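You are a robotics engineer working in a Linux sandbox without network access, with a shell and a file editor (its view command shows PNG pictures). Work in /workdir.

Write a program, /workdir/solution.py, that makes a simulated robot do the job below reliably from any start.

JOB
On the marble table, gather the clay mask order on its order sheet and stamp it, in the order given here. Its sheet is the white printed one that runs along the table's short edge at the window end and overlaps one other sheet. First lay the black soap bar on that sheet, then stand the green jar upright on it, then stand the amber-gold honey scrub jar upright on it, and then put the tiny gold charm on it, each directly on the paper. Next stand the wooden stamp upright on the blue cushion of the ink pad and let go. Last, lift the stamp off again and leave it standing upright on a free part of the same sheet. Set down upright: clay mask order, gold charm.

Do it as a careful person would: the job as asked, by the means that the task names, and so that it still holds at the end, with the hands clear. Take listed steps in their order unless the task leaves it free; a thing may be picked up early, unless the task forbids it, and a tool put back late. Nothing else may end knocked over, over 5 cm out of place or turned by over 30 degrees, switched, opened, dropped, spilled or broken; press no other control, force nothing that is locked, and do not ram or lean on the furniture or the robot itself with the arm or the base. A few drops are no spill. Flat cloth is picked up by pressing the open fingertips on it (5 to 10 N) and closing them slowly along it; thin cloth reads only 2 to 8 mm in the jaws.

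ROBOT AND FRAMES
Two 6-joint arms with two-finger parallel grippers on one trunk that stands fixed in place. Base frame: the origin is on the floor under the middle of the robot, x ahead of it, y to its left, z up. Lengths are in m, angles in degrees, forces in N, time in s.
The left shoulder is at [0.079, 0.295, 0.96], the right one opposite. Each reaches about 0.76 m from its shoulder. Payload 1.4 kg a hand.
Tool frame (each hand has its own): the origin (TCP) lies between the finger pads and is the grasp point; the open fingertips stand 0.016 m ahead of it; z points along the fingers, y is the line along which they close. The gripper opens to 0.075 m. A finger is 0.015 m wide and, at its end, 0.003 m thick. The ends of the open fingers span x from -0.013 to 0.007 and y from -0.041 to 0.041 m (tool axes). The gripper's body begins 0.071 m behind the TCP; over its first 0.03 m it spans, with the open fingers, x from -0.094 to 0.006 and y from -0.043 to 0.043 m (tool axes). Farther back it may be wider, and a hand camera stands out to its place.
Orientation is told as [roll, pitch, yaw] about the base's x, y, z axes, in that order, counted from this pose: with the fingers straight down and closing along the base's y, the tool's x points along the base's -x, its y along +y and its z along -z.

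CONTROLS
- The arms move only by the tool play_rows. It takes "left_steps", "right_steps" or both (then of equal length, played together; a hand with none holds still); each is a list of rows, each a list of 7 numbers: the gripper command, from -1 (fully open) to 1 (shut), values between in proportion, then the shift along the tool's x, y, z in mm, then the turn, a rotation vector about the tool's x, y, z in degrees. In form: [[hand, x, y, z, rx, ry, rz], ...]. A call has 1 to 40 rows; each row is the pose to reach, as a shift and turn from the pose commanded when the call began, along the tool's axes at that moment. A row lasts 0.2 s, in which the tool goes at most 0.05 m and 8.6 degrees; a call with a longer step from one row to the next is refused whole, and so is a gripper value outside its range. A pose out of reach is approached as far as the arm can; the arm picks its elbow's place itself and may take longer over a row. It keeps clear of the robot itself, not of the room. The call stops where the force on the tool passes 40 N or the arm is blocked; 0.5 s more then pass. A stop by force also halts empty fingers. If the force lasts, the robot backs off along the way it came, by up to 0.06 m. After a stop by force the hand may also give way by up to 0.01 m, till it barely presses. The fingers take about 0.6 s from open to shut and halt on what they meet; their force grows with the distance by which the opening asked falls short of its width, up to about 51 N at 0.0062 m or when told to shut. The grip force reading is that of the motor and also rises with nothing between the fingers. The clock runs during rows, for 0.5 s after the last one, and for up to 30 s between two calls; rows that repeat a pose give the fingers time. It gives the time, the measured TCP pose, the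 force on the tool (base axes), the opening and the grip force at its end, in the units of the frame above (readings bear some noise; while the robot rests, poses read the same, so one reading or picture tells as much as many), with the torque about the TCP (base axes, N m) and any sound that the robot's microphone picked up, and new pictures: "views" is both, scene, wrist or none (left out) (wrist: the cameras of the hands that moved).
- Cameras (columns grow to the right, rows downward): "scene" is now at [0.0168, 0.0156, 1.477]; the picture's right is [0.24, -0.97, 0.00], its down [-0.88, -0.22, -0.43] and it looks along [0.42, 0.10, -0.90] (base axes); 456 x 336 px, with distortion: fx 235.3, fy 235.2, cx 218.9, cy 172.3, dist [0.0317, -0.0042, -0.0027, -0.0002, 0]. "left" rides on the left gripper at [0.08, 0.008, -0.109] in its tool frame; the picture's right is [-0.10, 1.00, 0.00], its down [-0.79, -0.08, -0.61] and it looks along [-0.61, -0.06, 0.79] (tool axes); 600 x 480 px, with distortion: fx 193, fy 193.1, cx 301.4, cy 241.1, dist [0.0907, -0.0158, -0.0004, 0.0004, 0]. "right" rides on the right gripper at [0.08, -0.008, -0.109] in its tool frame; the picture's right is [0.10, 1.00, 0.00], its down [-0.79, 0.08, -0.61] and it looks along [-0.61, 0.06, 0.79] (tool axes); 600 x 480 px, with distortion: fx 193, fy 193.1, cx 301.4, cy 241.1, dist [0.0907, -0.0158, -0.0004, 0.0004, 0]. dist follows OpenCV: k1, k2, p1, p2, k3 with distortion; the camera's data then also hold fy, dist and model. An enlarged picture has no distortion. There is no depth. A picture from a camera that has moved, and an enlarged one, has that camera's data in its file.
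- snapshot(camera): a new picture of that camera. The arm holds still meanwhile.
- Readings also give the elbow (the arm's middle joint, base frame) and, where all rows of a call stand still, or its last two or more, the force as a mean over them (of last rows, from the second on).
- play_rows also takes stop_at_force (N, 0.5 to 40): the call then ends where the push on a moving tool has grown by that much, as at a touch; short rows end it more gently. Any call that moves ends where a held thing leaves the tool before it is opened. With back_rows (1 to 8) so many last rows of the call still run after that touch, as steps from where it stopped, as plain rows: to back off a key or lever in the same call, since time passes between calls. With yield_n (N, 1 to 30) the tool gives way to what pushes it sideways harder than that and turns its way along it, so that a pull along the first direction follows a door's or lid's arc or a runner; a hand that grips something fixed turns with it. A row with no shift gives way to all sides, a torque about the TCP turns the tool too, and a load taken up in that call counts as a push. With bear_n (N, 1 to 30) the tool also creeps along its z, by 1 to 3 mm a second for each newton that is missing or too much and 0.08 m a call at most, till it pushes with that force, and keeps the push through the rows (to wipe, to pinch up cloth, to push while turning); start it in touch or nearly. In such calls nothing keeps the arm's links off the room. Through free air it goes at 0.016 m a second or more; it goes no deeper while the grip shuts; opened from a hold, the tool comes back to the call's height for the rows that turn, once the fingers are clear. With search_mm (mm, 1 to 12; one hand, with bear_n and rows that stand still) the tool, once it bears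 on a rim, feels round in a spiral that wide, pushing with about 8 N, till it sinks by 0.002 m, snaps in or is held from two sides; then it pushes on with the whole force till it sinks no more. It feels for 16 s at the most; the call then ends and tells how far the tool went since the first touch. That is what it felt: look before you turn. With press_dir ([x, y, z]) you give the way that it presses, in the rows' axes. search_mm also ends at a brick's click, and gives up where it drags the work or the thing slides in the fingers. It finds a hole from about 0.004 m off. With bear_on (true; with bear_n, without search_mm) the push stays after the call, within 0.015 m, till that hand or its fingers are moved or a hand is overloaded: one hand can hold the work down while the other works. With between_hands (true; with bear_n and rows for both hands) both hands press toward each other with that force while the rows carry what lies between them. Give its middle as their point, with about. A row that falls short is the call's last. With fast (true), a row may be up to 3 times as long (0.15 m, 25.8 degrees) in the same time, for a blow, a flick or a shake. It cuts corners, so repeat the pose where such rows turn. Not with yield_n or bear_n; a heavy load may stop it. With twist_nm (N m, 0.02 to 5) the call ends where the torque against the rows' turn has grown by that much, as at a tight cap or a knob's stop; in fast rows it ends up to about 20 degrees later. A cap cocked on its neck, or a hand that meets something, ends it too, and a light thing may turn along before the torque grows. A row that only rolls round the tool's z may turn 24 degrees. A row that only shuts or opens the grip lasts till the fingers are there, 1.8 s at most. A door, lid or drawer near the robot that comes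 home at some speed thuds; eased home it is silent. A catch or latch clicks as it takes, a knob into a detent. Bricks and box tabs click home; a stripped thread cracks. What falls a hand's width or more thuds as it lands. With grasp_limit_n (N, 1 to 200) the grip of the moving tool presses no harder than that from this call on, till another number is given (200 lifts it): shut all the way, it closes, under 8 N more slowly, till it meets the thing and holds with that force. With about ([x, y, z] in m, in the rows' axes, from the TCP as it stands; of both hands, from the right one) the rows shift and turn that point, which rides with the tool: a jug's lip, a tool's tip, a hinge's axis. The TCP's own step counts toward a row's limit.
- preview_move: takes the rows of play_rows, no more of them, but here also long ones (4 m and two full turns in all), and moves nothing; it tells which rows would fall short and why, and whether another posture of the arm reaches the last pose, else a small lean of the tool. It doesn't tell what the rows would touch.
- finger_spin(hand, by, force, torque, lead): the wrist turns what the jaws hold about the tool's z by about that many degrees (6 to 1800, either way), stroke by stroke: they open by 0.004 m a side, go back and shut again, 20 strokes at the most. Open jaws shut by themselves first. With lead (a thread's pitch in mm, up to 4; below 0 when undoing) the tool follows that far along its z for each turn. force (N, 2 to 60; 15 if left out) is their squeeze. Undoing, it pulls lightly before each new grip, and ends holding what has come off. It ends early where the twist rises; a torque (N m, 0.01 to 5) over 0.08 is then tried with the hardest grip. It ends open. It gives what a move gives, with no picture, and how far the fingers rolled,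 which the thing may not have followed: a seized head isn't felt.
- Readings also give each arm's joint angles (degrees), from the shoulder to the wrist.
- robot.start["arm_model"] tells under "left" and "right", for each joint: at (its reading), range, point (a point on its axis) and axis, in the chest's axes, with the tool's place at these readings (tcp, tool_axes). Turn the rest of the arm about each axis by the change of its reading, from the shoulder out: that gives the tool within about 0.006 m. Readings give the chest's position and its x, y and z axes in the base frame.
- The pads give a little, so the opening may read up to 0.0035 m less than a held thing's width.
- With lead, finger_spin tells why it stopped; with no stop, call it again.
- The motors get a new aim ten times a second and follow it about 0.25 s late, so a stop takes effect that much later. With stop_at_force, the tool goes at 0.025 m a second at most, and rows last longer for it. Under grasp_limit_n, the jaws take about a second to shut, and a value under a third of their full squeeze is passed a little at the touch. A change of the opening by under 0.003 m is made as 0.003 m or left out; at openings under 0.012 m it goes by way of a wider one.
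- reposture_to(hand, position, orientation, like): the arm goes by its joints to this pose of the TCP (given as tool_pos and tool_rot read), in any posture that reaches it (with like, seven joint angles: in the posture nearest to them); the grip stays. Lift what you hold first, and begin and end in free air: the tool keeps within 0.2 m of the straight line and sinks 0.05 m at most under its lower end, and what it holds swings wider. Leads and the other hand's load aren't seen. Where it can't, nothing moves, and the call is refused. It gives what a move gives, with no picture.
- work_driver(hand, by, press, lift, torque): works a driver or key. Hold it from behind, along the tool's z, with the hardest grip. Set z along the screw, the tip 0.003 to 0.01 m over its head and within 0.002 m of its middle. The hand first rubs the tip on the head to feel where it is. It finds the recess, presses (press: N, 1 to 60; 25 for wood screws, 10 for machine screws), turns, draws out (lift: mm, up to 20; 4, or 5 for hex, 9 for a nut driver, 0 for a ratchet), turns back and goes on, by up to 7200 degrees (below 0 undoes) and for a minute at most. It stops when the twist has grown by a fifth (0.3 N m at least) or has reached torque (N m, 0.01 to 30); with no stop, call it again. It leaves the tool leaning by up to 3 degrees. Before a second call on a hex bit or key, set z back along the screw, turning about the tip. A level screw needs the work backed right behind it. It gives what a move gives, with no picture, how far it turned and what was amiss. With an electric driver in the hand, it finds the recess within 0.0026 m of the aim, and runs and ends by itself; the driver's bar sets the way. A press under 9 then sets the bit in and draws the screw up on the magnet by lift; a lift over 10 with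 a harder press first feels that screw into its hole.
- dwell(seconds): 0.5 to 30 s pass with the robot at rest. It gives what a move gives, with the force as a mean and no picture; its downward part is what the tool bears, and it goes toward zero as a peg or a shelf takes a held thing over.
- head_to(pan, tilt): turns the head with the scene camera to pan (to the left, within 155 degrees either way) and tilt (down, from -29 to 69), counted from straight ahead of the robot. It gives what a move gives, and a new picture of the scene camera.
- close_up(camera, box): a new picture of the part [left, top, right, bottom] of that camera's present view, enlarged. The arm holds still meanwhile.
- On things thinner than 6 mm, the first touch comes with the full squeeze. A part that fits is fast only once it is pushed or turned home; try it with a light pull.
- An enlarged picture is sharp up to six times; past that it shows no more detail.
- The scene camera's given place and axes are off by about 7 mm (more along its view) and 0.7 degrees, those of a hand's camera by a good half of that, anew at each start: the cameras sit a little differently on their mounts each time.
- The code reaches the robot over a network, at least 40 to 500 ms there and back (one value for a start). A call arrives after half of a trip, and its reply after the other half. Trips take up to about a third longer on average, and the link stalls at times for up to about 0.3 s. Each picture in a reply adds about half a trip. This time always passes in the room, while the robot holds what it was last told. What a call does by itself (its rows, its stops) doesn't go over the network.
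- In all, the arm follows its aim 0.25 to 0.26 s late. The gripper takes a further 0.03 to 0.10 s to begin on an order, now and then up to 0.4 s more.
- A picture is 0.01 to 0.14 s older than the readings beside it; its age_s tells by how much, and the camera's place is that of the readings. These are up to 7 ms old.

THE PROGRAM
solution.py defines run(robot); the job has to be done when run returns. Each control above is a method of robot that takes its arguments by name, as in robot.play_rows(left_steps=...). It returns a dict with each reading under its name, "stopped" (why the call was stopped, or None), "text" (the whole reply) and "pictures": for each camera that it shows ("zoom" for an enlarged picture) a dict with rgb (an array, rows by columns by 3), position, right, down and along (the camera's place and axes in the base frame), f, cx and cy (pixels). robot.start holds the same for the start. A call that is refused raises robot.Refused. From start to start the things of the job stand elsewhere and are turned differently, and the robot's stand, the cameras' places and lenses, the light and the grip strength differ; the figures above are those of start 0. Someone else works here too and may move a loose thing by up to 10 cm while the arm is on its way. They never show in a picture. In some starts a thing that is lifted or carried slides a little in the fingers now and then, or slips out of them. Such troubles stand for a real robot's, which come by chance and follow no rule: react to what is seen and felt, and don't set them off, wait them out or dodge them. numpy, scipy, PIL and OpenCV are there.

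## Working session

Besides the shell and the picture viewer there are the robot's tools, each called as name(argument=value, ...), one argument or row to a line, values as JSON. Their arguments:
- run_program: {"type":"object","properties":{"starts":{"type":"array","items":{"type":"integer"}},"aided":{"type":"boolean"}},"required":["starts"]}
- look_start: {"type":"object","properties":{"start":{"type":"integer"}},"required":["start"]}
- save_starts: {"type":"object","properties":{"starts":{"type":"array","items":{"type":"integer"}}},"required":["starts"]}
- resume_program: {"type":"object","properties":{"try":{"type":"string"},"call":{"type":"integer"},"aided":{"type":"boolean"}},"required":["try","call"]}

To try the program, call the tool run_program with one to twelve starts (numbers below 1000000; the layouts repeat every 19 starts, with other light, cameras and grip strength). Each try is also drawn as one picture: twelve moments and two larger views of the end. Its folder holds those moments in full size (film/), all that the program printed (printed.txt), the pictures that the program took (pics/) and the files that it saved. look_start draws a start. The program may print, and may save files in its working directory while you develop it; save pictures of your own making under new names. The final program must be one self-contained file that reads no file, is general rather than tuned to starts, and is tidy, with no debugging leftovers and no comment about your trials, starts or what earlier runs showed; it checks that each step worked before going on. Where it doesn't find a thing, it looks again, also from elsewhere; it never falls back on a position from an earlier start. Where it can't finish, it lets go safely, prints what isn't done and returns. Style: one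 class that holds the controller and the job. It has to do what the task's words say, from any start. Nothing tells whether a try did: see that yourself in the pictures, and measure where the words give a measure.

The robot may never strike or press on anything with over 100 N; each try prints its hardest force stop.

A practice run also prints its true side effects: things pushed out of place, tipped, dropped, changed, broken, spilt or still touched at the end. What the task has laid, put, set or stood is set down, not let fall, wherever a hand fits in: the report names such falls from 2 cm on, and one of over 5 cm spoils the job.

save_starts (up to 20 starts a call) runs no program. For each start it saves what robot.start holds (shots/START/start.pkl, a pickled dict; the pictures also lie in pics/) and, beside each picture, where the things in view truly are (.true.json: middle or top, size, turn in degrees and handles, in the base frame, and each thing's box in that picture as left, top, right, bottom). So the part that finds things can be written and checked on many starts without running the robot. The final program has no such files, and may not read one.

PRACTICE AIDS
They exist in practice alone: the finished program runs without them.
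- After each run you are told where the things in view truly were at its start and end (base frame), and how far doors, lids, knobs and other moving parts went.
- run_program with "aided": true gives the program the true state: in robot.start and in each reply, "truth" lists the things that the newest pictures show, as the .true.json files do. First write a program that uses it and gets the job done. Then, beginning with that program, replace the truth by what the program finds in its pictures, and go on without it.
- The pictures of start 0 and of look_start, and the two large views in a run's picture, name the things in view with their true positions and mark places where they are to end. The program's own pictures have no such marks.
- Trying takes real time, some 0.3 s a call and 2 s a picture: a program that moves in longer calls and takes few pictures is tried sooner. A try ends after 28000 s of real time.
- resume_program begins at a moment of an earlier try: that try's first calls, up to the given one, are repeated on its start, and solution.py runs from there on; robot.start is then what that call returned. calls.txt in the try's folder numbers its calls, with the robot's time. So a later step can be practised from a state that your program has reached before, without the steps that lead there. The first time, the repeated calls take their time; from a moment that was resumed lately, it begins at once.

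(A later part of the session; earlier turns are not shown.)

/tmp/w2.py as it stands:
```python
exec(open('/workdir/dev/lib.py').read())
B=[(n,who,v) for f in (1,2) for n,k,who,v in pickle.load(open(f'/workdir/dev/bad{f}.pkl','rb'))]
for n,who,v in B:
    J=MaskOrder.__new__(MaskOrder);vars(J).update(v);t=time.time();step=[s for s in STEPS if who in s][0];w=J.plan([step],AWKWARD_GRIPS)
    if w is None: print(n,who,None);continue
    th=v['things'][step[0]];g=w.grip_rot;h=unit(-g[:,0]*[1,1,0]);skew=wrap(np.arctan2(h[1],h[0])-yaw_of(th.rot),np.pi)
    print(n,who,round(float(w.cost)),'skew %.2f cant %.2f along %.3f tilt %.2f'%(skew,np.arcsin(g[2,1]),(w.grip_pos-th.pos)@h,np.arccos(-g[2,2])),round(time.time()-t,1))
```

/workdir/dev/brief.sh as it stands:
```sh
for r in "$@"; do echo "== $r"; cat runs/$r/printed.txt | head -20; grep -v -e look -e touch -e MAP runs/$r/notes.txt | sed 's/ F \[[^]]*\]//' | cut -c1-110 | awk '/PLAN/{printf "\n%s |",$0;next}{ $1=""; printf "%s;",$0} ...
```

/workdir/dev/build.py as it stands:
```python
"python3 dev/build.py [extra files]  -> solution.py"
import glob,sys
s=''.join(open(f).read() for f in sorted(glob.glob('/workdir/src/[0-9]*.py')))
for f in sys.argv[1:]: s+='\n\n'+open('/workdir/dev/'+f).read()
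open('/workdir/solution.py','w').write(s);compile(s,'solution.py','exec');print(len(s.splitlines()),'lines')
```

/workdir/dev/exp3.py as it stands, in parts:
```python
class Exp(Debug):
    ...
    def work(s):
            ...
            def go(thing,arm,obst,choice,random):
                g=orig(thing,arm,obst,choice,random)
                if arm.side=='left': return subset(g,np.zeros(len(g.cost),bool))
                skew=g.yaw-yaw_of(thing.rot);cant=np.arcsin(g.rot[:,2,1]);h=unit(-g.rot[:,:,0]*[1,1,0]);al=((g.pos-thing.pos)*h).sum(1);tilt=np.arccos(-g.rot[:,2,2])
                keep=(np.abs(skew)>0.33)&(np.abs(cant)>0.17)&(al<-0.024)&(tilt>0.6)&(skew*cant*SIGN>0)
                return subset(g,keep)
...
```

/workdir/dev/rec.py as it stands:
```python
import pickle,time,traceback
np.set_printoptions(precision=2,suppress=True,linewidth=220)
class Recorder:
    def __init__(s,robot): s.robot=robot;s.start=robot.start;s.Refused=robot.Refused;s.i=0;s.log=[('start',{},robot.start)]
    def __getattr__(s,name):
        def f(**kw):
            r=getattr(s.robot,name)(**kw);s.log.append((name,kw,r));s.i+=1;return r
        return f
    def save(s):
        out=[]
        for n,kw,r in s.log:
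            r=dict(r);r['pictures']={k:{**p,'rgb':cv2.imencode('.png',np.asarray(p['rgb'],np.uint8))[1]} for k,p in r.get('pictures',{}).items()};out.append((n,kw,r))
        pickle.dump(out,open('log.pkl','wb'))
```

```bash
cd /workdir; sed -i 's/h=unit(-g\[:,0\]\*\[1,1,0\])/h=unit(np.cross(g[:,1],UP))/; s/if w is None: print(n,who,None);continue/if w is None: th=v["things"][who];print(n,who,None,th.pos[:2],[np.linalg.norm((th.pos-s)[:2]).round(3) for s in SHOULDERS.values()],sorted((round(float(clearance(np.r_[th.pos+[0,0,.005],0][None],[o])),3),round(float(np.linalg.norm(o.pos-th.pos)),3),o.name) for o in J.obstacles(J.things) if o is not th)[:2]);continue/' /tmp/w2.py; python3 /tmp/w2.py
```

```text
38 charm None [ 0.7441 -0.0113] [np.float64(0.752), np.float64(0.742)] [(0.035, 0.16, 'clutter'), (0.04, 0.161, 'soap')]
38 charm None [ 0.6261 -0.0081] [np.float64(0.645), np.float64(0.637)] [(0.011, 0.044, 'soap'), (0.04, 0.194, 'green jar')]
40 soap 26 skew 0.35 cant 0.21 along 0.022 tilt 0.93 0.2
40 soap None [ 0.7373 -0.2227] [np.float64(0.856), np.float64(0.682)] [(0.04, 0.169, 'clutter'), (0.04, 0.194, 'charm')]
40 soap None [ 0.6888 -0.1633] [np.float64(0.781), np.float64(0.644)] [(0.04, 0.124, 'charm'), (0.04, 0.205, 'clutter')]
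42 charm None [ 0.6374 -0.1722] [np.float64(0.746), np.float64(0.591)] [(0.023, 0.06, 'soap'), (0.04, 0.173, 'green jar')]
46 soap None [ 0.7771 -0.2992] [np.float64(0.934), np.float64(0.717)] [(0.04, 0.183, 'clutter'), (0.04, 0.266, 'charm')]
50 soap 13 skew -0.28 cant -0.19 along 0.006 tilt 0.84 0.3
50 soap 29 skew -0.35 cant -0.21 along -0.027 tilt 0.94 0.3
51 soap 19 skew 0.35 cant 0.21 along -0.003 tilt 0.90 0.3
53 soap 21 skew -0.35 cant -0.21 along -0.017 tilt 0.90 0.3
53 soap 11 skew -0.26 cant -0.13 along -0.000 tilt 0.89 0.3
54 soap 16 skew 0.31 cant 0.21 along 0.004 tilt 0.92 0.2
54 charm None [ 0.7609 -0.1469] [np.float64(0.831), np.float64(0.717)] [(0.024, 0.133, 'clutter'), (0.04, 0.17, 'soap')]
40 soap 24 skew 0.35 cant 0.21 along -0.028 tilt 0.91 0.3
41 soap 18 skew -0.18 cant 0.15 along -0.029 tilt 0.91 0.3
44 charm None [ 0.6564 -0.0681] [np.float64(0.701), np.float64(0.64)] [(0.011, 0.039, 'soap'), (0.04, 0.135, 'green jar')]
46 soap 14 skew 0.23 cant 0.21 along -0.007 tilt 0.90 0.3
50 soap 19 skew -0.35 cant -0.14 along -0.021 tilt 0.89 0.3
53 soap 15 skew -0.35 cant -0.17 along -0.006 tilt 0.89 0.3
54 charm None [ 0.7461 -0.1067] [np.float64(0.798), np.float64(0.713)] [(0.04, 0.156, 'clutter'), (0.04, 0.158, 'soap')]
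55 soap None [ 0.7398 -0.2354] [np.float64(0.865), np.float64(0.683)] [(0.04, 0.164, 'clutter'), (0.04, 0.256, 'charm')]
56 charm None [ 0.5697 -0.0703] [np.float64(0.63), np.float64(0.559)] [(0.01, 0.044, 'soap'), (0.04, 0.114, 'green jar')]
```

```bash
cd /workdir; sed -i 's/h=unit(-g.rot\[:,:,0\]\*\[1,1,0\])/h=unit(np.cross(g.rot[:,:,1],UP))/; s/skew\*cant\*SIGN>0/skew*cant>0/; s/(al<-0.024)/(al<-0.005)/; s/tilt>0.6/tilt>0.8/' dev/exp3.py; python3 dev/build.py rec.py dbg.py exp3.py; tail -5 solution.py
```

```text
1531 lines
def run(robot):
    robot=Recorder(robot);J=Exp(robot)
    try: J.run()
    except Exception: traceback.print_exc(file=sys.stdout)
    robot.save();open('notes.txt','w').write('\n'.join(J.lines)+'\n')
```

run_program(
  starts=[21,31,34],
  aided=true,
)

```text
start 21: the program ran to its end; ended at 228 s after 86 calls; force stops 0; side effects: soap bar tipped; picture: runs/052_start21/film.png
truly, at the start (base frame, m): soap bar middle [0.664, -0.206, 0.772], turned -65.0 degrees; clay mask order sheet middle [0.599, 0.056, 0.76], its own corners [[0.571, 0.236, 0.76], [0.42, 0.09, 0.76], [0.626, -0.123, 0.76], [0.777, 0.022, 0.76]], 100% lying open; clay mask jar middle [0.495, -0.057, 0.784], turned -135.0 degrees; scrub jar middle [0.431, 0.007, 0.786], turned -135.0 degrees; small gold charm middle [0.573, -0.12, 0.769], turned 159.0 degrees; rubber stamp middle [0.467, 0.273, 0.798], turned -117.0 degrees; ink pad top [0.335, 0.133, 0.774], turned -139.0 degrees; ink pad middle [0.359, 0.106, 0.768], turned -139.0 degrees; jar lid middle [0.431, 0.007, 0.809], turned -135.0 degrees; jar lid middle [0.495, -0.057, 0.805], turned -135.0 degrees; jar lid middle [0.491, 0.371, 0.807], turned -120.0 degrees; cream jar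 middle [0.491, 0.371, 0.785], turned -120.0 degrees
truly, at the end (base frame, m): soap bar middle [0.617, 0.012, 0.788], turned 66.0 degrees; clay mask order sheet middle [0.6, 0.056, 0.76], its own corners [[0.571, 0.236, 0.76], [0.421, 0.089, 0.76], [0.628, -0.123, 0.76], [0.779, 0.023, 0.76]], 100% lying open; clay mask jar middle [0.495, -0.057, 0.784], turned -135.0 degrees; scrub jar middle [0.431, 0.007, 0.786], turned -135.0 degrees; rubber stamp middle [0.467, 0.273, 0.798], turned -117.0 degrees; ink pad top [0.335, 0.133, 0.774], turned -139.0 degrees; jar lid middle [0.491, 0.371, 0.807], turned -120.0 degrees; cream jar middle [0.491, 0.371, 0.785], turned -120.0 degrees
w 0.0584 miss [-3.  9. 12.] -7 tilt 0 True
the fingers shut to 24 mm on the soap
w 0 miss [-11.  51.  28.] 22 tilt 90 False
the soap is not where it was
w 0 miss [-12.  50.  28.] 25 tilt 90 False

start 31: the program ran to its end; ended at 236 s after 115 calls; force stops 0; side effects: none; picture: runs/052_start31/film.png
truly, at the start (base frame, m): soap bar middle [0.712, -0.252, 0.772], turned 60.0 degrees; clay mask order sheet middle [0.599, 0.056, 0.76], its own corners [[0.571, 0.236, 0.76], [0.42, 0.09, 0.76], [0.626, -0.123, 0.76], [0.777, 0.022, 0.76]], 100% lying open; clay mask jar middle [0.495, -0.056, 0.784], turned -135.0 degrees; scrub jar middle [0.431, 0.007, 0.786], turned -135.0 degrees; small gold charm middle [0.576, -0.153, 0.769], turned 102.0 degrees; rubber stamp middle [0.448, 0.255, 0.798], turned -92.0 degrees; ink pad top [0.349, 0.146, 0.774], turned -135.0 degrees; ink pad middle [0.374, 0.12, 0.768], turned -135.0 degrees; jar lid middle [0.431, 0.007, 0.809], turned -135.0 degrees; jar lid middle [0.491, 0.371, 0.807], turned -120.0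 degrees; cream jar middle [0.491, 0.371, 0.785], turned -120.0 degrees; jar lid middle [0.495, -0.056, 0.805], turned -135.0 degrees
truly, at the end (base frame, m): soap bar middle [0.635, -0.046, 0.772], turned 52.0 degrees; clay mask order sheet middle [0.6, 0.056, 0.76], its own corners [[0.572, 0.236, 0.76], [0.421, 0.09, 0.76], [0.627, -0.124, 0.76], [0.779, 0.022, 0.76]], 100% lying open; clay mask jar middle [0.495, -0.056, 0.784], turned -135.0 degrees; scrub jar middle [0.431, 0.007, 0.786], turned -135.0 degrees; small gold charm middle [0.576, -0.153, 0.769], turned 102.0 degrees; rubber stamp middle [0.448, 0.255, 0.798], turned -92.0 degrees; ink pad top [0.349, 0.146, 0.774], turned -135.0 degrees; jar lid middle [0.491, 0.371, 0.807], turned -120.0 degrees; cream jar middle [0.491, 0.371, 0.785], turned -120.0 degrees
w 0.0578 miss [ 9.  4. 12.] 10 tilt 0 True
w 0.0571 miss [14.  1. 12.] 9 tilt 0 True
w 0.0592 miss [11.  5. 12.] 9 tilt 0 True

start 34: the program ran to its end; ended at 261 s after 115 calls; force stops 0; side effects: none; picture: runs/052_start34/film.png
truly, at the start (base frame, m): soap bar middle [0.692, -0.232, 0.772], turned -114.0 degrees; clay mask order sheet middle [0.634, 0.021, 0.76], its own corners [[0.607, 0.201, 0.76], [0.455, 0.055, 0.76], [0.662, -0.159, 0.76], [0.813, -0.013, 0.76]], 100% lying open; clay mask jar middle [0.53, -0.092, 0.784], turned -135.0 degrees; scrub jar middle [0.467, -0.028, 0.786], turned -135.0 degrees; rubber stamp middle [0.448, 0.248, 0.798], turned -1.0 degrees; ink pad top [0.343, 0.102, 0.774], turned -9.0 degrees; ink pad middle [0.349, 0.138, 0.768], turned -9.0 degrees; jar lid middle [0.467, -0.028, 0.809], turned -135.0 degrees; jar lid middle [0.53, -0.092, 0.805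], turned -135.0 degrees; jar lid middle [0.527, 0.336, 0.807], turned -120.0 degrees; cream jar middle [0.527, 0.336, 0.785], turned -120.0 degrees
truly, at the end (base frame, m): soap bar middle [0.67, -0.086, 0.772], turned -128.0 degrees; clay mask order sheet middle [0.645, 0.023, 0.76], its own corners [[0.623, 0.204, 0.76], [0.467, 0.063, 0.76], [0.666, -0.157, 0.76], [0.822, -0.017, 0.76]], 100% lying open; clay mask jar middle [0.53, -0.092, 0.784], turned -135.0 degrees; scrub jar middle [0.467, -0.028, 0.786], turned -135.0 degrees; small gold charm middle [0.614, -0.201, 0.769], turned 81.0 degrees; rubber stamp middle [0.448, 0.248, 0.798], turned -1.0 degrees; ink pad top [0.343, 0.102, 0.774], turned -9.0 degrees; jar lid middle [0.527, 0.336, 0.807], turned -120.0 degrees; cream jar middle [0.527, 0.336, 0.785], turned -120.0 degrees
w 0.0595 miss [ 1.  5. 12.] 7 tilt 0 True
w 0.0582 miss [ 9. -5. 12.] 4 tilt 0 True
w 0.0573 miss [ 3. -0. 12.] 10 tilt 0 True
```

```bash
cd /workdir; python3 dev/build.py rec.py dbg.py
```

```text
1497 lines
```

run_program(
  starts=[200,201,202,203,204,205,206,207,208,209],
  aided=true,
)

```text
start 200: the program ran to its end; ended at 396 s after 213 calls; force stops 0; side effects: none; picture: runs/053_start200/film.png
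truly, at the start (base frame, m): soap bar middle [0.676, -0.276, 0.772], turned -176.0 degrees; clay mask order sheet middle [0.563, 0.021, 0.76], its own corners [[0.536, 0.201, 0.76], [0.385, 0.055, 0.76], [0.591, -0.159, 0.76], [0.742, -0.013, 0.76]], 100% lying open; clay mask jar middle [0.46, -0.092, 0.784], turned -135.0 degrees; scrub jar middle [0.396, -0.028, 0.786], turned -135.0 degrees; small gold charm middle [0.571, -0.224, 0.769], turned -38.0 degrees; rubber stamp middle [0.46, 0.199, 0.798], turned -129.0 degrees; ink pad top [0.268, 0.114, 0.774], turned -98.0 degrees; ink pad middle [0.304, 0.109, 0.768], turned -98.0 degrees; jar lid middle [0.396, -0.028, 0.809], turned -135.0 degrees; jar lid middle [0.46, -0.092, 0.805], turned -135.0 degrees; jar lid middle [0.456, 0.336, 0.807], turned -120.0 degrees; cream jar middle [0.456, 0.336, 0.785], turned -120.0 degrees; bath salts order sheet middle [0.715, 0.09, 0.76], its own corners [[0.68, -0.089, 0.76], [0.894, 0.117, 0.76], [0.749, 0.268, 0.76], [0.535, 0.062, 0.76]], 100% lying open
truly, at the end (base frame, m): soap bar middle [0.591, -0.073, 0.772], turned 158.0 degrees; clay mask order sheet middle [0.562, 0.018, 0.76], its own corners [[0.534, 0.197, 0.76], [0.383, 0.051, 0.76], [0.59, -0.162, 0.76], [0.741, -0.016, 0.76]], 100% lying open; clay mask jar middle [0.52, -0.008, 0.785], turned -127.0 degrees; scrub jar middle [0.529, 0.119, 0.787], turned -116.0 degrees; small gold charm middle [0.446, 0.055, 0.77], turned -27.0 degrees; rubber stamp middle [0.492, 0.068, 0.799], turned -80.0 degrees; ink pad top [0.268, 0.114, 0.774], turned -98.0 degrees; jar lid middle [0.456, 0.336, 0.807], turned -120.0 degrees; cream jar middle [0.456, 0.336, 0.785], turned -120.0 degrees
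Setback: the soap is not where it was.

start 201: the program ran to its end; ended at 610 s after 322 calls; force stops 0; side effects: gold charm tipped; picture: runs/053_start201/film.png
truly, at the start (base frame, m): soap bar middle [0.536, -0.241, 0.772], turned 91.0 degrees; clay mask order sheet middle [0.663, 0.016, 0.76], its own corners [[0.771, 0.163, 0.76], [0.561, 0.167, 0.76], [0.555, -0.13, 0.76], [0.765, -0.134, 0.76]], 100% lying open; clay mask jar middle [0.51, 0.01, 0.784], turned 180.0 degrees; scrub jar middle [0.51, 0.1, 0.786], turned 180.0 degrees; small gold charm middle [0.538, -0.113, 0.769], turned 99.0 degrees; rubber stamp middle [0.661, 0.266, 0.798], turned -63.0 degrees; ink pad top [0.502, 0.305, 0.774], turned -76.0 degrees; jar lid middle [0.51, 0.1, 0.809], turned 180.0 degrees; jar lid middle [0.51, 0.01, 0.805], turned 180.0 degrees; ink pad middle [0.537, 0.314, 0.768], turned -76.0 degrees
truly, at the end (base frame, m): soap bar middle [0.626, -0.076, 0.777], turned 1.0 degrees; clay mask order sheet middle [0.66, 0.011, 0.762], its own corners [[0.764, 0.16, 0.76], [0.555, 0.156, 0.775], [0.577, -0.135, 0.767], [0.761, -0.138, 0.76]], 100% lying open; clay mask jar middle [0.617, -0.002, 0.785], turned 167.0 degrees; scrub jar middle [0.698, 0.108, 0.787], turned 163.0 degrees; small gold charm middle [0.592, 0.074, 0.763], turned 24.0 degrees; rubber stamp middle [0.631, 0.104, 0.799], turned -63.0 degrees; ink pad top [0.502, 0.304, 0.774], turned -76.0 degrees; ink pad middle [0.537, 0.313, 0.768], turned -76.0 degrees
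Setback: the fingers shut to 0 mm on the charm.
Setback: the fingers shut to 2 mm on the charm.
Setback: the charm is not where it was.
Setback: the right arm didn't get there: stopped in row 6 (right hand): the held thing left the tool; the commanded pose is now the measured one.
Setback: the order sheet is not where it was.

start 202: the program ran to its end; ended at 421 s after 202 calls; force stops 0; side effects: none; picture: runs/053_start202/film.png
truly, at the start (base frame, m): soap bar middle [0.712, -0.252, 0.772], turned 60.0 degrees; clay mask order sheet middle [0.599, 0.056, 0.76], its own corners [[0.571, 0.236, 0.76], [0.42, 0.09, 0.76], [0.626, -0.123, 0.76], [0.777, 0.022, 0.76]], 100% lying open; clay mask jar middle [0.495, -0.057, 0.784], turned -135.0 degrees; scrub jar middle [0.431, 0.007, 0.786], turned -135.0 degrees; small gold charm middle [0.576, -0.153, 0.769], turned 102.0 degrees; rubber stamp middle [0.448, 0.255, 0.798], turned -92.0 degrees; ink pad top [0.349, 0.146, 0.774], turned -135.0 degrees; ink pad middle [0.374, 0.12, 0.768], turned -135.0 degrees; jar lid middle [0.431, 0.007, 0.809], turned -135.0 degrees; jar lid middle [0.495, -0.057, 0.805], turned -135.0 degrees; jar lid middle [0.491, 0.371, 0.807], turned -120.0 degrees; cream jar middle [0.491, 0.371, 0.785], turned -120.0 degrees
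truly, at the end (base frame, m): soap bar middle [0.618, -0.042, 0.772], turned 42.0 degrees; clay mask order sheet middle [0.598, 0.055, 0.76], its own corners [[0.574, 0.235, 0.76], [0.42, 0.092, 0.76], [0.623, -0.125, 0.76], [0.776, 0.018, 0.76]], 100% lying open; clay mask jar middle [0.573, 0.013, 0.785], turned -134.0 degrees; scrub jar middle [0.568, 0.157, 0.787], turned -108.0 degrees; small gold charm middle [0.521, 0.044, 0.77], turned 61.0 degrees; rubber stamp middle [0.509, 0.103, 0.799], turned -128.0 degrees; ink pad top [0.349, 0.146, 0.774], turned -135.0 degrees; jar lid middle [0.491, 0.371, 0.807], turned -120.0 degrees; cream jar middle [0.491, 0.371, 0.785], turned -120.0 degrees
Setback: the right arm didn't get there: stopped in row 4 (right hand): the held thing left the tool; the commanded pose is now the measured one.

start 203: the program ran to its end; ended at 397 s after 203 calls; force stops 0; side effects: none; picture: runs/053_start203/film.png
truly, at the start (base frame, m): soap bar middle [0.638, -0.256, 0.772], turned -93.0 degrees; clay mask order sheet middle [0.563, 0.021, 0.76], its own corners [[0.536, 0.201, 0.76], [0.385, 0.055, 0.76], [0.591, -0.159, 0.76], [0.742, -0.013, 0.76]], 100% lying open; clay mask jar middle [0.46, -0.092, 0.784], turned -135.0 degrees; scrub jar middle [0.396, -0.028, 0.786], turned -135.0 degrees; rubber stamp middle [0.432, 0.158, 0.798], turned -120.0 degrees; ink pad top [0.32, 0.086, 0.774], turned 50.0 degrees; ink pad middle [0.292, 0.109, 0.768], turned 50.0 degrees; jar lid middle [0.396, -0.028, 0.809], turned -135.0 degrees; jar lid middle [0.46, -0.092, 0.805], turned -135.0 degrees; jar lid middle [0.456, 0.336, 0.807], turned -120.0 degrees; cream jar middle [0.456, 0.336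, 0.785], turned -120.0 degrees
truly, at the end (base frame, m): soap bar middle [0.588, -0.075, 0.772], turned -129.0 degrees; clay mask order sheet middle [0.562, 0.018, 0.76], its own corners [[0.529, 0.197, 0.76], [0.382, 0.047, 0.76], [0.595, -0.16, 0.76], [0.742, -0.01, 0.76]], 100% lying open; clay mask jar middle [0.536, -0.022, 0.785], turned -132.0 degrees; scrub jar middle [0.517, 0.111, 0.787], turned -115.0 degrees; small gold charm middle [0.437, 0.046, 0.77], turned 80.0 degrees; rubber stamp middle [0.479, 0.033, 0.799], turned -88.0 degrees; ink pad top [0.319, 0.086, 0.774], turned 50.0 degrees; jar lid middle [0.456, 0.336, 0.807], turned -120.0 degrees; cream jar middle [0.456, 0.336, 0.785], turned -120.0 degrees

start 204: the program ran to its end; ended at 579 s after 299 calls; force stops 0; side effects: soap bar tipped; picture: runs/053_start204/film.png
truly, at the start (base frame, m): soap bar middle [0.69, -0.313, 0.772], turned 134.0 degrees; clay mask order sheet middle [0.599, -0.014, 0.76], its own corners [[0.571, 0.165, 0.76], [0.42, 0.02, 0.76], [0.626, -0.194, 0.76], [0.777, -0.048, 0.76]], 100% lying open; clay mask jar middle [0.495, -0.127, 0.784], turned -135.0 degrees; scrub jar middle [0.431, -0.064, 0.786], turned -135.0 degrees; small gold charm middle [0.701, -0.18, 0.769], turned 96.0 degrees; rubber stamp middle [0.416, 0.25, 0.798], turned 125.0 degrees; ink pad top [0.244, 0.153, 0.774], turned -105.0 degrees; ink pad middle [0.279, 0.144, 0.768], turned -105.0 degrees; jar lid middle [0.431, -0.064, 0.809], turned -135.0 degrees; jar lid middle [0.495, -0.127, 0.805], turned -135.0 degrees; jar lid middle [0.491, 0.301, 0.807], turned -120.0 degrees; cream jar middle [0.491, 0.301, 0.785], turned -120.0 degrees
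truly, at the end (base frame, m): soap bar middle [0.615, -0.096, 0.772], turned 50.0 degrees; clay mask order sheet middle [0.603, -0.018, 0.76], its own corners [[0.57, 0.161, 0.76], [0.423, 0.011, 0.76], [0.635, -0.197, 0.76], [0.782, -0.047, 0.76]], 100% lying open; clay mask jar middle [0.555, -0.037, 0.785], turned -143.0 degrees; scrub jar middle [0.568, 0.083, 0.787], turned -121.0 degrees; small gold charm middle [0.484, -0.013, 0.77], turned 102.0 degrees; rubber stamp middle [0.511, 0.036, 0.799], turned 40.0 degrees; ink pad top [0.244, 0.153, 0.774], turned -105.0 degrees; jar lid middle [0.491, 0.301, 0.807], turned -120.0 degrees; cream jar middle [0.491, 0.301, 0.785], turned -120.0 degrees; ink pad middle [0.279, 0.144, 0.768], turned -105.0 degrees
Setback: the fingers don't get round the soap.

start 205: the program ran to its end; ended at 409 s after 227 calls; force stops 0; side effects: none; picture: runs/053_start205/film.png
truly, at the start (base frame, m): soap bar middle [0.692, -0.232, 0.772], turned -114.0 degrees; clay mask order sheet middle [0.634, 0.021, 0.76], its own corners [[0.607, 0.201, 0.76], [0.455, 0.055, 0.76], [0.662, -0.159, 0.76], [0.813, -0.013, 0.76]], 100% lying open; clay mask jar middle [0.53, -0.092, 0.784], turned -135.0 degrees; scrub jar middle [0.467, -0.028, 0.786], turned -135.0 degrees; rubber stamp middle [0.448, 0.248, 0.798], turned -1.0 degrees; ink pad top [0.343, 0.102, 0.774], turned -9.0 degrees; ink pad middle [0.349, 0.138, 0.768], turned -9.0 degrees; jar lid middle [0.467, -0.028, 0.809], turned -135.0 degrees; jar lid middle [0.527, 0.336, 0.807], turned -120.0 degrees; jar lid middle [0.53, -0.092, 0.805], turned -135.0 degrees; cream jar middle [0.527, 0.336, 0.785], turned -120.0 degrees
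truly, at the end (base frame, m): soap bar middle [0.648, -0.062, 0.772], turned -136.0 degrees; clay mask order sheet middle [0.635, 0.022, 0.76], its own corners [[0.608, 0.202, 0.76], [0.457, 0.057, 0.76], [0.662, -0.158, 0.76], [0.814, -0.012, 0.76]], 100% lying open; clay mask jar middle [0.6, -0.008, 0.785], turned -128.0 degrees; scrub jar middle [0.605, 0.126, 0.787], turned -114.0 degrees; small gold charm middle [0.545, 0.02, 0.77], turned 89.0 degrees; rubber stamp middle [0.533, 0.058, 0.799], turned 13.0 degrees; ink pad top [0.343, 0.102, 0.774], turned -9.0 degrees; jar lid middle [0.527, 0.336, 0.807], turned -120.0 degrees; cream jar middle [0.527, 0.336, 0.785], turned -120.0 degrees
Setback: the right arm didn't get there: stopped in row 11 (right hand): the held thing left the tool; the commanded pose is now the measured one.

start 206: the program ran to its end; ended at 382 s after 199 calls; force stops 0; side effects: none; picture: runs/053_start206/film.png
truly, at the start (base frame, m): soap bar middle [0.66, -0.23, 0.772], turned -27.0 degrees; clay mask order sheet middle [0.599, 0.056, 0.76], its own corners [[0.571, 0.236, 0.76], [0.42, 0.09, 0.76], [0.626, -0.123, 0.76], [0.777, 0.022, 0.76]], 100% lying open; clay mask jar middle [0.495, -0.057, 0.784], turned -135.0 degrees; scrub jar middle [0.431, 0.007, 0.786], turned -135.0 degrees; rubber stamp middle [0.438, 0.148, 0.798], turned -132.0 degrees; ink pad top [0.343, 0.278, 0.774], turned -177.0 degrees; ink pad middle [0.345, 0.242, 0.768], turned -177.0 degrees; jar lid middle [0.431, 0.007, 0.809], turned -135.0 degrees; jar lid middle [0.491, 0.371, 0.807], turned -120.0 degrees; cream jar middle [0.491, 0.371, 0.785], turned -120.0 degrees; jar lid middle [0.495, -0.057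, 0.805], turned -135.0 degrees
truly, at the end (base frame, m): soap bar middle [0.624, -0.038, 0.772], turned 47.0 degrees; clay mask order sheet middle [0.599, 0.056, 0.76], its own corners [[0.572, 0.236, 0.76], [0.42, 0.091, 0.76], [0.625, -0.124, 0.76], [0.777, 0.021, 0.76]], 100% lying open; clay mask jar middle [0.564, 0.023, 0.785], turned -117.0 degrees; scrub jar middle [0.566, 0.16, 0.787], turned -112.0 degrees; small gold charm middle [0.497, 0.059, 0.77], turned 62.0 degrees; rubber stamp middle [0.507, 0.102, 0.799], turned -175.0 degrees; ink pad top [0.343, 0.278, 0.774], turned -177.0 degrees; jar lid middle [0.491, 0.371, 0.807], turned -120.0 degrees; ink pad middle [0.345, 0.242, 0.768], turned -177.0 degrees; cream jar middle [0.491, 0.371, 0.785], turned -120.0 degrees

start 207: the program ran to its end; ended at 383 s after 205 calls; force stops 0; side effects: none; picture: runs/053_start207/film.png
truly, at the start (base frame, m): soap bar middle [0.671, -0.217, 0.772], turned 64.0 degrees; clay mask order sheet middle [0.563, 0.092, 0.76], its own corners [[0.536, 0.272, 0.76], [0.385, 0.126, 0.76], [0.591, -0.088, 0.76], [0.742, 0.058, 0.76]], 100% lying open; clay mask jar middle [0.46, -0.021, 0.784], turned -135.0 degrees; scrub jar middle [0.396, 0.043, 0.786], turned -135.0 degrees; small gold charm middle [0.525, -0.097, 0.769], turned 46.0 degrees; rubber stamp middle [0.403, 0.303, 0.798], turned -22.0 degrees; ink pad top [0.283, 0.21, 0.774], turned -46.0 degrees; ink pad middle [0.309, 0.235, 0.768], turned -46.0 degrees; jar lid middle [0.396, 0.043, 0.809], turned -135.0 degrees; jar lid middle [0.456, 0.407, 0.807], turned -120.0 degrees; cream jar middle [0.456, 0.407, 0.785], turned -120.0 degrees; jar lid middle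 [0.46, -0.021, 0.805], turned -135.0 degrees; bath salts order sheet middle [0.715, 0.16, 0.76], its own corners [[0.68, -0.018, 0.76], [0.894, 0.188, 0.76], [0.749, 0.339, 0.76], [0.535, 0.133, 0.76]], 100% lying open; placemat middle [0.691, 0.399, 0.762], its own corners [[0.608, 0.622, 0.762], [0.544, 0.395, 0.762], [0.62, 0.173, 0.763], [0.817, 0.394, 0.762]], 100% lying open
truly, at the end (base frame, m): soap bar middle [0.6, -0.011, 0.772], turned 44.0 degrees; clay mask order sheet middle [0.566, 0.094, 0.76], its own corners [[0.549, 0.275, 0.76], [0.39, 0.138, 0.76], [0.583, -0.087, 0.76], [0.743, 0.049, 0.76]], 100% lying open; clay mask jar middle [0.54, 0.053, 0.785], turned -139.0 degrees; scrub jar middle [0.503, 0.167, 0.787], turned -119.0 degrees; rubber stamp middle [0.474, 0.126, 0.799], turned -51.0 degrees; ink pad top [0.282, 0.211, 0.774], turned -46.0 degrees; jar lid middle [0.456, 0.407, 0.807], turned -120.0 degrees; cream jar middle [0.456, 0.407, 0.785], turned -120.0 degrees; ink pad middle [0.308, 0.236, 0.768], turned -46.0 degrees

start 208: the program ran to its end; ended at 400 s after 224 calls; force stops 0; side effects: none; picture: runs/053_start208/film.png
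truly, at the start (base frame, m): soap bar middle [0.528, -0.204, 0.772], turned -104.0 degrees; clay mask order sheet middle [0.663, 0.016, 0.76], its own corners [[0.771, 0.163, 0.76], [0.561, 0.167, 0.76], [0.555, -0.13, 0.76], [0.765, -0.134, 0.76]], 100% lying open; clay mask jar middle [0.51, 0.01, 0.784], turned 180.0 degrees; scrub jar middle [0.51, 0.1, 0.786], turned 180.0 degrees; small gold charm middle [0.546, -0.103, 0.769], turned -133.0 degrees; rubber stamp middle [0.661, 0.315, 0.798], turned 21.0 degrees; jar lid middle [0.51, 0.1, 0.809], turned 180.0 degrees; jar lid middle [0.51, 0.01, 0.805], turned 180.0 degrees; ink pad middle [0.536, 0.293, 0.768], turned -89.0 degrees
truly, at the end (base frame, m): soap bar middle [0.616, -0.062, 0.772], turned -105.0 degrees; clay mask order sheet middle [0.663, 0.016, 0.76], its own corners [[0.77, 0.163, 0.76], [0.56, 0.167, 0.76], [0.556, -0.13, 0.76], [0.766, -0.134, 0.76]], 100% lying open; clay mask jar middle [0.626, 0.031, 0.785], turned 176.0 degrees; scrub jar middle [0.706, 0.112, 0.787], turned 156.0 degrees; small gold charm middle [0.654, 0.125, 0.77], turned -130.0 degrees; rubber stamp middle [0.605, 0.114, 0.799], turned 102.0 degrees; ink pad top [0.5, 0.292, 0.774], turned -89.0 degrees; ink pad middle [0.536, 0.292, 0.768], turned -89.0 degrees
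Setback: the right arm didn't get there: stopped in row 6 (right hand): the held thing left the tool; the commanded pose is now the measured one.

start 209: the program ran to its end; ended at 419 s after 199 calls; force stops 0; side effects: none; picture: runs/053_start209/film.png
truly, at the start (base frame, m): soap bar middle [0.608, -0.16, 0.772], turned -173.0 degrees; clay mask order sheet middle [0.563, 0.092, 0.76], its own corners [[0.536, 0.272, 0.76], [0.385, 0.126, 0.76], [0.591, -0.088, 0.76], [0.742, 0.058, 0.76]], 100% lying open; clay mask jar middle [0.46, -0.021, 0.784], turned -135.0 degrees; scrub jar middle [0.396, 0.043, 0.786], turned -135.0 degrees; rubber stamp middle [0.45, 0.252, 0.798], turned -35.0 degrees; ink pad top [0.347, 0.137, 0.774], turned 53.0 degrees; ink pad middle [0.318, 0.158, 0.768], turned 53.0 degrees; jar lid middle [0.396, 0.043, 0.809], turned -135.0 degrees; jar lid middle [0.46, -0.021, 0.805], turned -135.0 degrees; jar lid middle [0.456, 0.407, 0.807], turned -120.0 degrees; cream jar middle [0.456, 0.407, 0.785], turned -120.0 degrees
truly, at the end (base frame, m): soap bar middle [0.589, 0.001, 0.772], turned -135.0 degrees; clay mask order sheet middle [0.562, 0.091, 0.76], its own corners [[0.532, 0.27, 0.76], [0.383, 0.122, 0.76], [0.592, -0.089, 0.76], [0.741, 0.059, 0.76]], 100% lying open; clay mask jar middle [0.533, 0.052, 0.785], turned -131.0 degrees; scrub jar middle [0.529, 0.193, 0.787], turned -121.0 degrees; small gold charm middle [0.478, 0.109, 0.77], turned 177.0 degrees; rubber stamp middle [0.461, 0.142, 0.799], turned -142.0 degrees; ink pad top [0.347, 0.136, 0.774], turned 53.0 degrees; jar lid middle [0.456, 0.407, 0.807], turned -120.0 degrees; cream jar middle [0.456, 0.407,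 0.785], turned -120.0 degrees; ink pad middle [0.318, 0.158, 0.768], turned 53.0 degrees
```

```bash
cd /workdir; python3 dev/judge.py $(cd runs; ls -d 053_*); bash dev/brief.sh 053_start201 053_start204; cat dev/track.py
```

```text
start200 so.gr.am.ch.st.st | in 16 31 26 35 31 oth 13 | tilt [0, 0, 0, 0, 0] max 5 | gap 9 | pad 15t0 | sheet 4 | high [21, 24, 28, 71, 44] | {'soap': ['62@31']}
start201 so.gr.am.ch.ch.ch.ch.st.st.st | in 12 23 24 25 20 oth 2 | tilt [5, 0, 0, 103, 0] max 106 | gap 22 | pad 14t0 13t0 | sheet 22 | high [32, 25, 23, 80, 42] | {'soap': ['6@150', '14@183'], 'green': ['5@150'], 'amber': ['6@150'], 'charm': ['5@209', '5@211']}
start202 so.gr.am.ch.st.st | in 13 31 27 36 34 oth 18 | tilt [0, 0, 0, 0, 0] max 3 | gap 19 | pad 15t0 | sheet 4 | high [18, 27, 28, 64, 41] | {}
start203 so.gr.am.ch.st.st | in 14 31 25 32 27 oth 14 | tilt [0, 0, 0, 0, 0] max 7 | gap 20 | pad 14t0 | sheet 8 | high [40, 26, 29, 62, 38] | {'green': ['4@191'], 'amber': ['6@191'], 'charm': ['8@191']}
start204 so.so.gr.am.ch.st.st | in 16 32 27 20 28 oth 14 | tilt [180, 0, 0, 0, 0] max 180 | gap 16 | pad 13t0 | sheet 9 | high [65, 27, 73, 80, 44] | {}
start205 so.so.gr.am.ch.st.st | in 16 32 26 33 22 oth 15 | tilt [0, 0, 0, 0, 0] max 2 | gap 20 | pad 15t0 | sheet 2 | high [24, 31, 18, 71, 42] | {}
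start206 so.gr.am.ch.st.st | in 17 31 24 28 22 oth 14 | tilt [0, 0, 0, 0, 0] max 4 | gap 21 | pad 14t0 | sheet 1 | high [47, 26, 28, 68, 41] | {}
start207 so.gr.am.ch.st.st | in 17 32 25 33 33 oth 13 | tilt [0, 0, 0, 0, 0] max 3 | gap 10 | pad 16t0 | sheet 13 | high [26, 20, 28, 77, 44] | {}
start208 so.so.gr.am.ch.st.st | in 23 41 26 35 19 oth 18 | tilt [0, 0, 0, 0, 0] max 6 | gap 24 | pad 10t0 | sheet 1 | high [32, 24, 67, 75, 43] | {}
start209 so.gr.am.ch.st.st | in 21 31 26 53 23 oth 12 | tilt [0, 0, 0, 0, 0] max 3 | gap 16 | pad 16t0 | sheet 4 | high [22, 26, 30, 81, 41] | {}
== 053_start201
Setback: the fingers shut to 0 mm on the charm.
Setback: the fingers shut to 2 mm on the charm.
Setback: the charm is not where it was.
Setback: the right arm didn't get there: stopped in row 6 (right hand): the held thing left the tool; the commanded pose is now the measured one.
Setback: the order sheet is not where it was.
 mount [-0.99 -2.14 -0.78] after 3; mount [ 8.23 5.05 -7.88] after 3;
[28] PLAN soap right cost 5.1 tilt 31 to [607.57 -75.33] | at[-0.9 1. -0.2] w 0.075 0.0; grip[-3.1 1.5 -2.3] w 0.0554 21.6; down[0.2 0.5 0.4] w 0.0553 20.4; open [0. 0. 0.] w 0.0746 0.0;
[59] PLAN green jar right cost 0.7 tilt 39 to [609.06 8.74] | at[-0.6 -0.8 1.5] w 0.0746 0.1; grip[-0.8 0.4 1. ] w 0.0519 21.0; down[1.3 0.5 1.4] w 0.0519 21.6; open [0. 0. 0.] w 0.0749 0.1;
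[87] PLAN amber jar left cost 1.3 tilt 52 to [695.24 115.01] | at[ 1.1 -0.1 -0.2] w 0.075 0.1; grip[ 0.3 0.8 -0.7] w 0.0525 21.3; down[-0.4 0.3 -0.5] w 0.0525 21.2; open [0. 0. 0.] w 0.0745 0.1;
[115] PLAN charm left cost 1.2 tilt 45 to [586.29 69.23] | at[ 0.5 -1.4 -0.7] w 0.0315 0.1; grip[ 0.2 -0.7 -0.7] w 0.0 20.4; the fingers shut to 0 mm on the charm; open [0. 0. 0.] w 0.032 0.0; search ('charm', array([ 563.8 , -114.71, 760. ]), 0.74);
[140] PLAN charm right cost 3.9 tilt 42 to [574.54 81.44] | at[-0. -0.9 1. ] w 0.0319 0.1; grip[4. 1.3 1.9] w 0.0017 13.5; the fingers shut to 2 mm on the charm; open [0. 0. 0.] w 0.0317 0.0; search ('charm', array([ 582.2 , -106.35, 760. ]), 0.74);
[165] PLAN charm right cost 11.6 tilt 44 to [583.51 100.3 ] | the charm is not where it was;
[173] PLAN charm right cost 9.8 tilt 42 to [583.51 100.31] | at[ 0.8 -0.1 1.4] w 0.0317 0.3; grip[4.2 2.5 2.5] w 0.0097 7.7; the right arm didn't get there: stopped in row 6 (right hand): the held thing left the tool; the comma; open [0. 0. 0.] w 0.032 0.1;
[201] PLAN charm left cost 0.3 tilt 32 to [582.73 74.35] | at[ 4.3 -2.1 -0.1] w 0.032 0.1; at[ 0.6 -1.1 -0.6] w 0.032 0.0; grip[ 1. -4.5 -0.4] w 0.0092 31.0; down[ 1.5 -0.7 -0.1] w 0.0092 30.8; open [0. 0. 0.] w 0.0322 0.1;
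[237] PLAN stamp left cost 1.6 tilt 36 to [497.62 307.36] | at[ 0.5 -1.2 0.9] w 0.0553 0.1; grip[ 1.3 -0.6 -3.3] w 0.0273 21.5; down[ 0.4 -0.2 -0. ] w 0.0273 20.8; open [0. 0. 0.] w 0.0553 0.0;
[264] PLAN stamp left cost 1.4 tilt 38 to [621.95 110.05] | at[ 0.3 -0.6 1. ] w 0.0553 0.0; grip[-0.1 -0.1 -2.2] w 0.0276 21.6; the order sheet is not where it was; down[0.8 1.9 0.8] w 0.0276 21.8; open [0. 0. 0.] w 0.0546 0.0;
[295] PLAN stamp left cost 1.3 tilt 40 to [622.27 110.07] | at[ 1. -0.9 1.2] w 0.0546 0.1; grip[0.8 0.2 0.2] w 0.0278 22.1; down[ 2.8 -1.2 4.2] w 0.0278 21.6; open [0. 0. 0.] w 0.0545 0.1;
== 053_start204
Setback: the fingers don't get round the soap.
 mount [ 6.06 1. -5.47] after 3; mount [-2.08 -4.69 1.48] after 3;
[28] PLAN soap right cost 3.6 tilt 49 to [562.1 -52.41] | at[-15.2 1.2 -2.9] w 0.075 0.1; at[-7.4 -0.8 -1.7] w 0.075 0.1; at[-12.7 -0.5 -5.7] w 0.075 0.1; at[-4.6 4. 16.1] w 0.075 0.0; the fingers don't get round the soap;
[57] PLAN soap right cost 9.4 tilt 50 to [ 611.95 -104.38] | at[ 0.5 -1.5 5.7] w 0.075 0.0; grip[ 0.4 -2.5 3.2] w 0.0581 25.0; down[3.9 2.1 7.4] w 0.0543 22.6; open [0. 0. 0.] w 0.0748 0.1; search ('soap', array([621.96, -96.87, 760.3 ]), 0.7); search ('soap', array([607.29, -65.51, 760. ]), 0.7); search None; search None; search ('soap', array([600.19, -48.26, 760. ]), 0.69); search ('soap', array([535.57, 250.85, 760. ]), 0.54); search None; search ('soap', array([610.65, -74.65, 760. ]), 0.61); search ('soap', array([621.96, -96.87, 760.3 ]), 0.7); search ('soap', array([658.23, -0.65, 760. ]), 0.65); search ('soap', array([549.58, 230.77, 760. ]), 0.53); search ('soap', array([537.27, 373.84, 760. ]), 0.51);
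[116] PLAN soap right cost 7.0 tilt 49 to [603.82 -96.88] | at[5.1 4.9 9.3] w 0.0748 0.0; at[-1.6 -1.1 -4.2] w 0.0748 0.1; grip[ 3. -1.5 -4.9] w 0.0572 25.4; down[ 0.7 -1.1 -2.7] w 0.057 24.8; open [0. 0. 0.] w 0.075 0.1;
[153] PLAN green jar left cost 0.6 tilt 36 to [549.89 -40.48] | at[-0.2 -0.1 -0.2] w 0.075 0.0; grip[-1.2 -0.6 -3.3] w 0.0519 25.9; down[ 1.2 -1. -0.7] w 0.0519 25.6; open [0. 0. 0.] w 0.0748 0.0;
[181] PLAN amber jar left cost 0.9 tilt 26 to [565.99 78.43] | at[-0.6 -0.6 -0.4] w 0.0748 0.1; grip[-2. -0.3 -4.6] w 0.0521 26.1; down[ 1.6 -0.3 -0.6] w 0.0521 25.6; open [0. 0. 0.] w 0.075 0.0;
[209] PLAN charm right cost 1.8 tilt 46 to [490.33 -15.46] | at[-5.2 -0.5 1.6] w 0.0319 0.1; at[-0.5 2.6 1. ] w 0.0319 0.0; grip[0.2 3.9 3.5] w 0.0064 42.7; down[-0.6 -2.3 -0.1] w 0.0064 42.8; open [0. 0. 0.] w 0.0323 0.0;
[245] PLAN stamp left cost 2.0 tilt 16 to [244.05 149.49] | at[ 0.8 -1.1 0.6] w 0.055 0.1; grip[ 2.1 0. -1. ] w 0.0275 21.5; down[0.9 0.1 0.1] w 0.0275 20.8; open [0. 0. 0.] w 0.0546 0.0;
[272] PLAN stamp right cost 2.2 tilt 33 to [506.93 35.58] | at[-1.5 -1.9 2.4] w 0.0552 0.0; grip[ 0.3 -2.3 0.6] w 0.0275 25.9; down[ 0.5 -0.2 -0.3] w 0.0275 25.5; open [0. 0. 0.] w 0.0546 0.0;
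exec(open('/workdir/dev/lib.py').read())
log=load_log(sys.argv[1]);last={}
for i,(n,kw,r) in enumerate(log):
    for t in r.get('truth',[]):
        k=t['name']+('_top' if 'top' in t else '')
        if k not in TRUE and k!='ink pad_top': continue
        if len(sys.argv)>2 and not any(a in k for a in sys.argv[2:]): continue
        v=np.r_[np.array(t.get('centre',t.get('top')))*1000,t.get('yaw',0),t.get('tilt',0)]
        if k not in last or np.abs(v-last[k]).max()>1.5: print(i,r.get('clock'),n,k,v.round().tolist());last[k]=v
```

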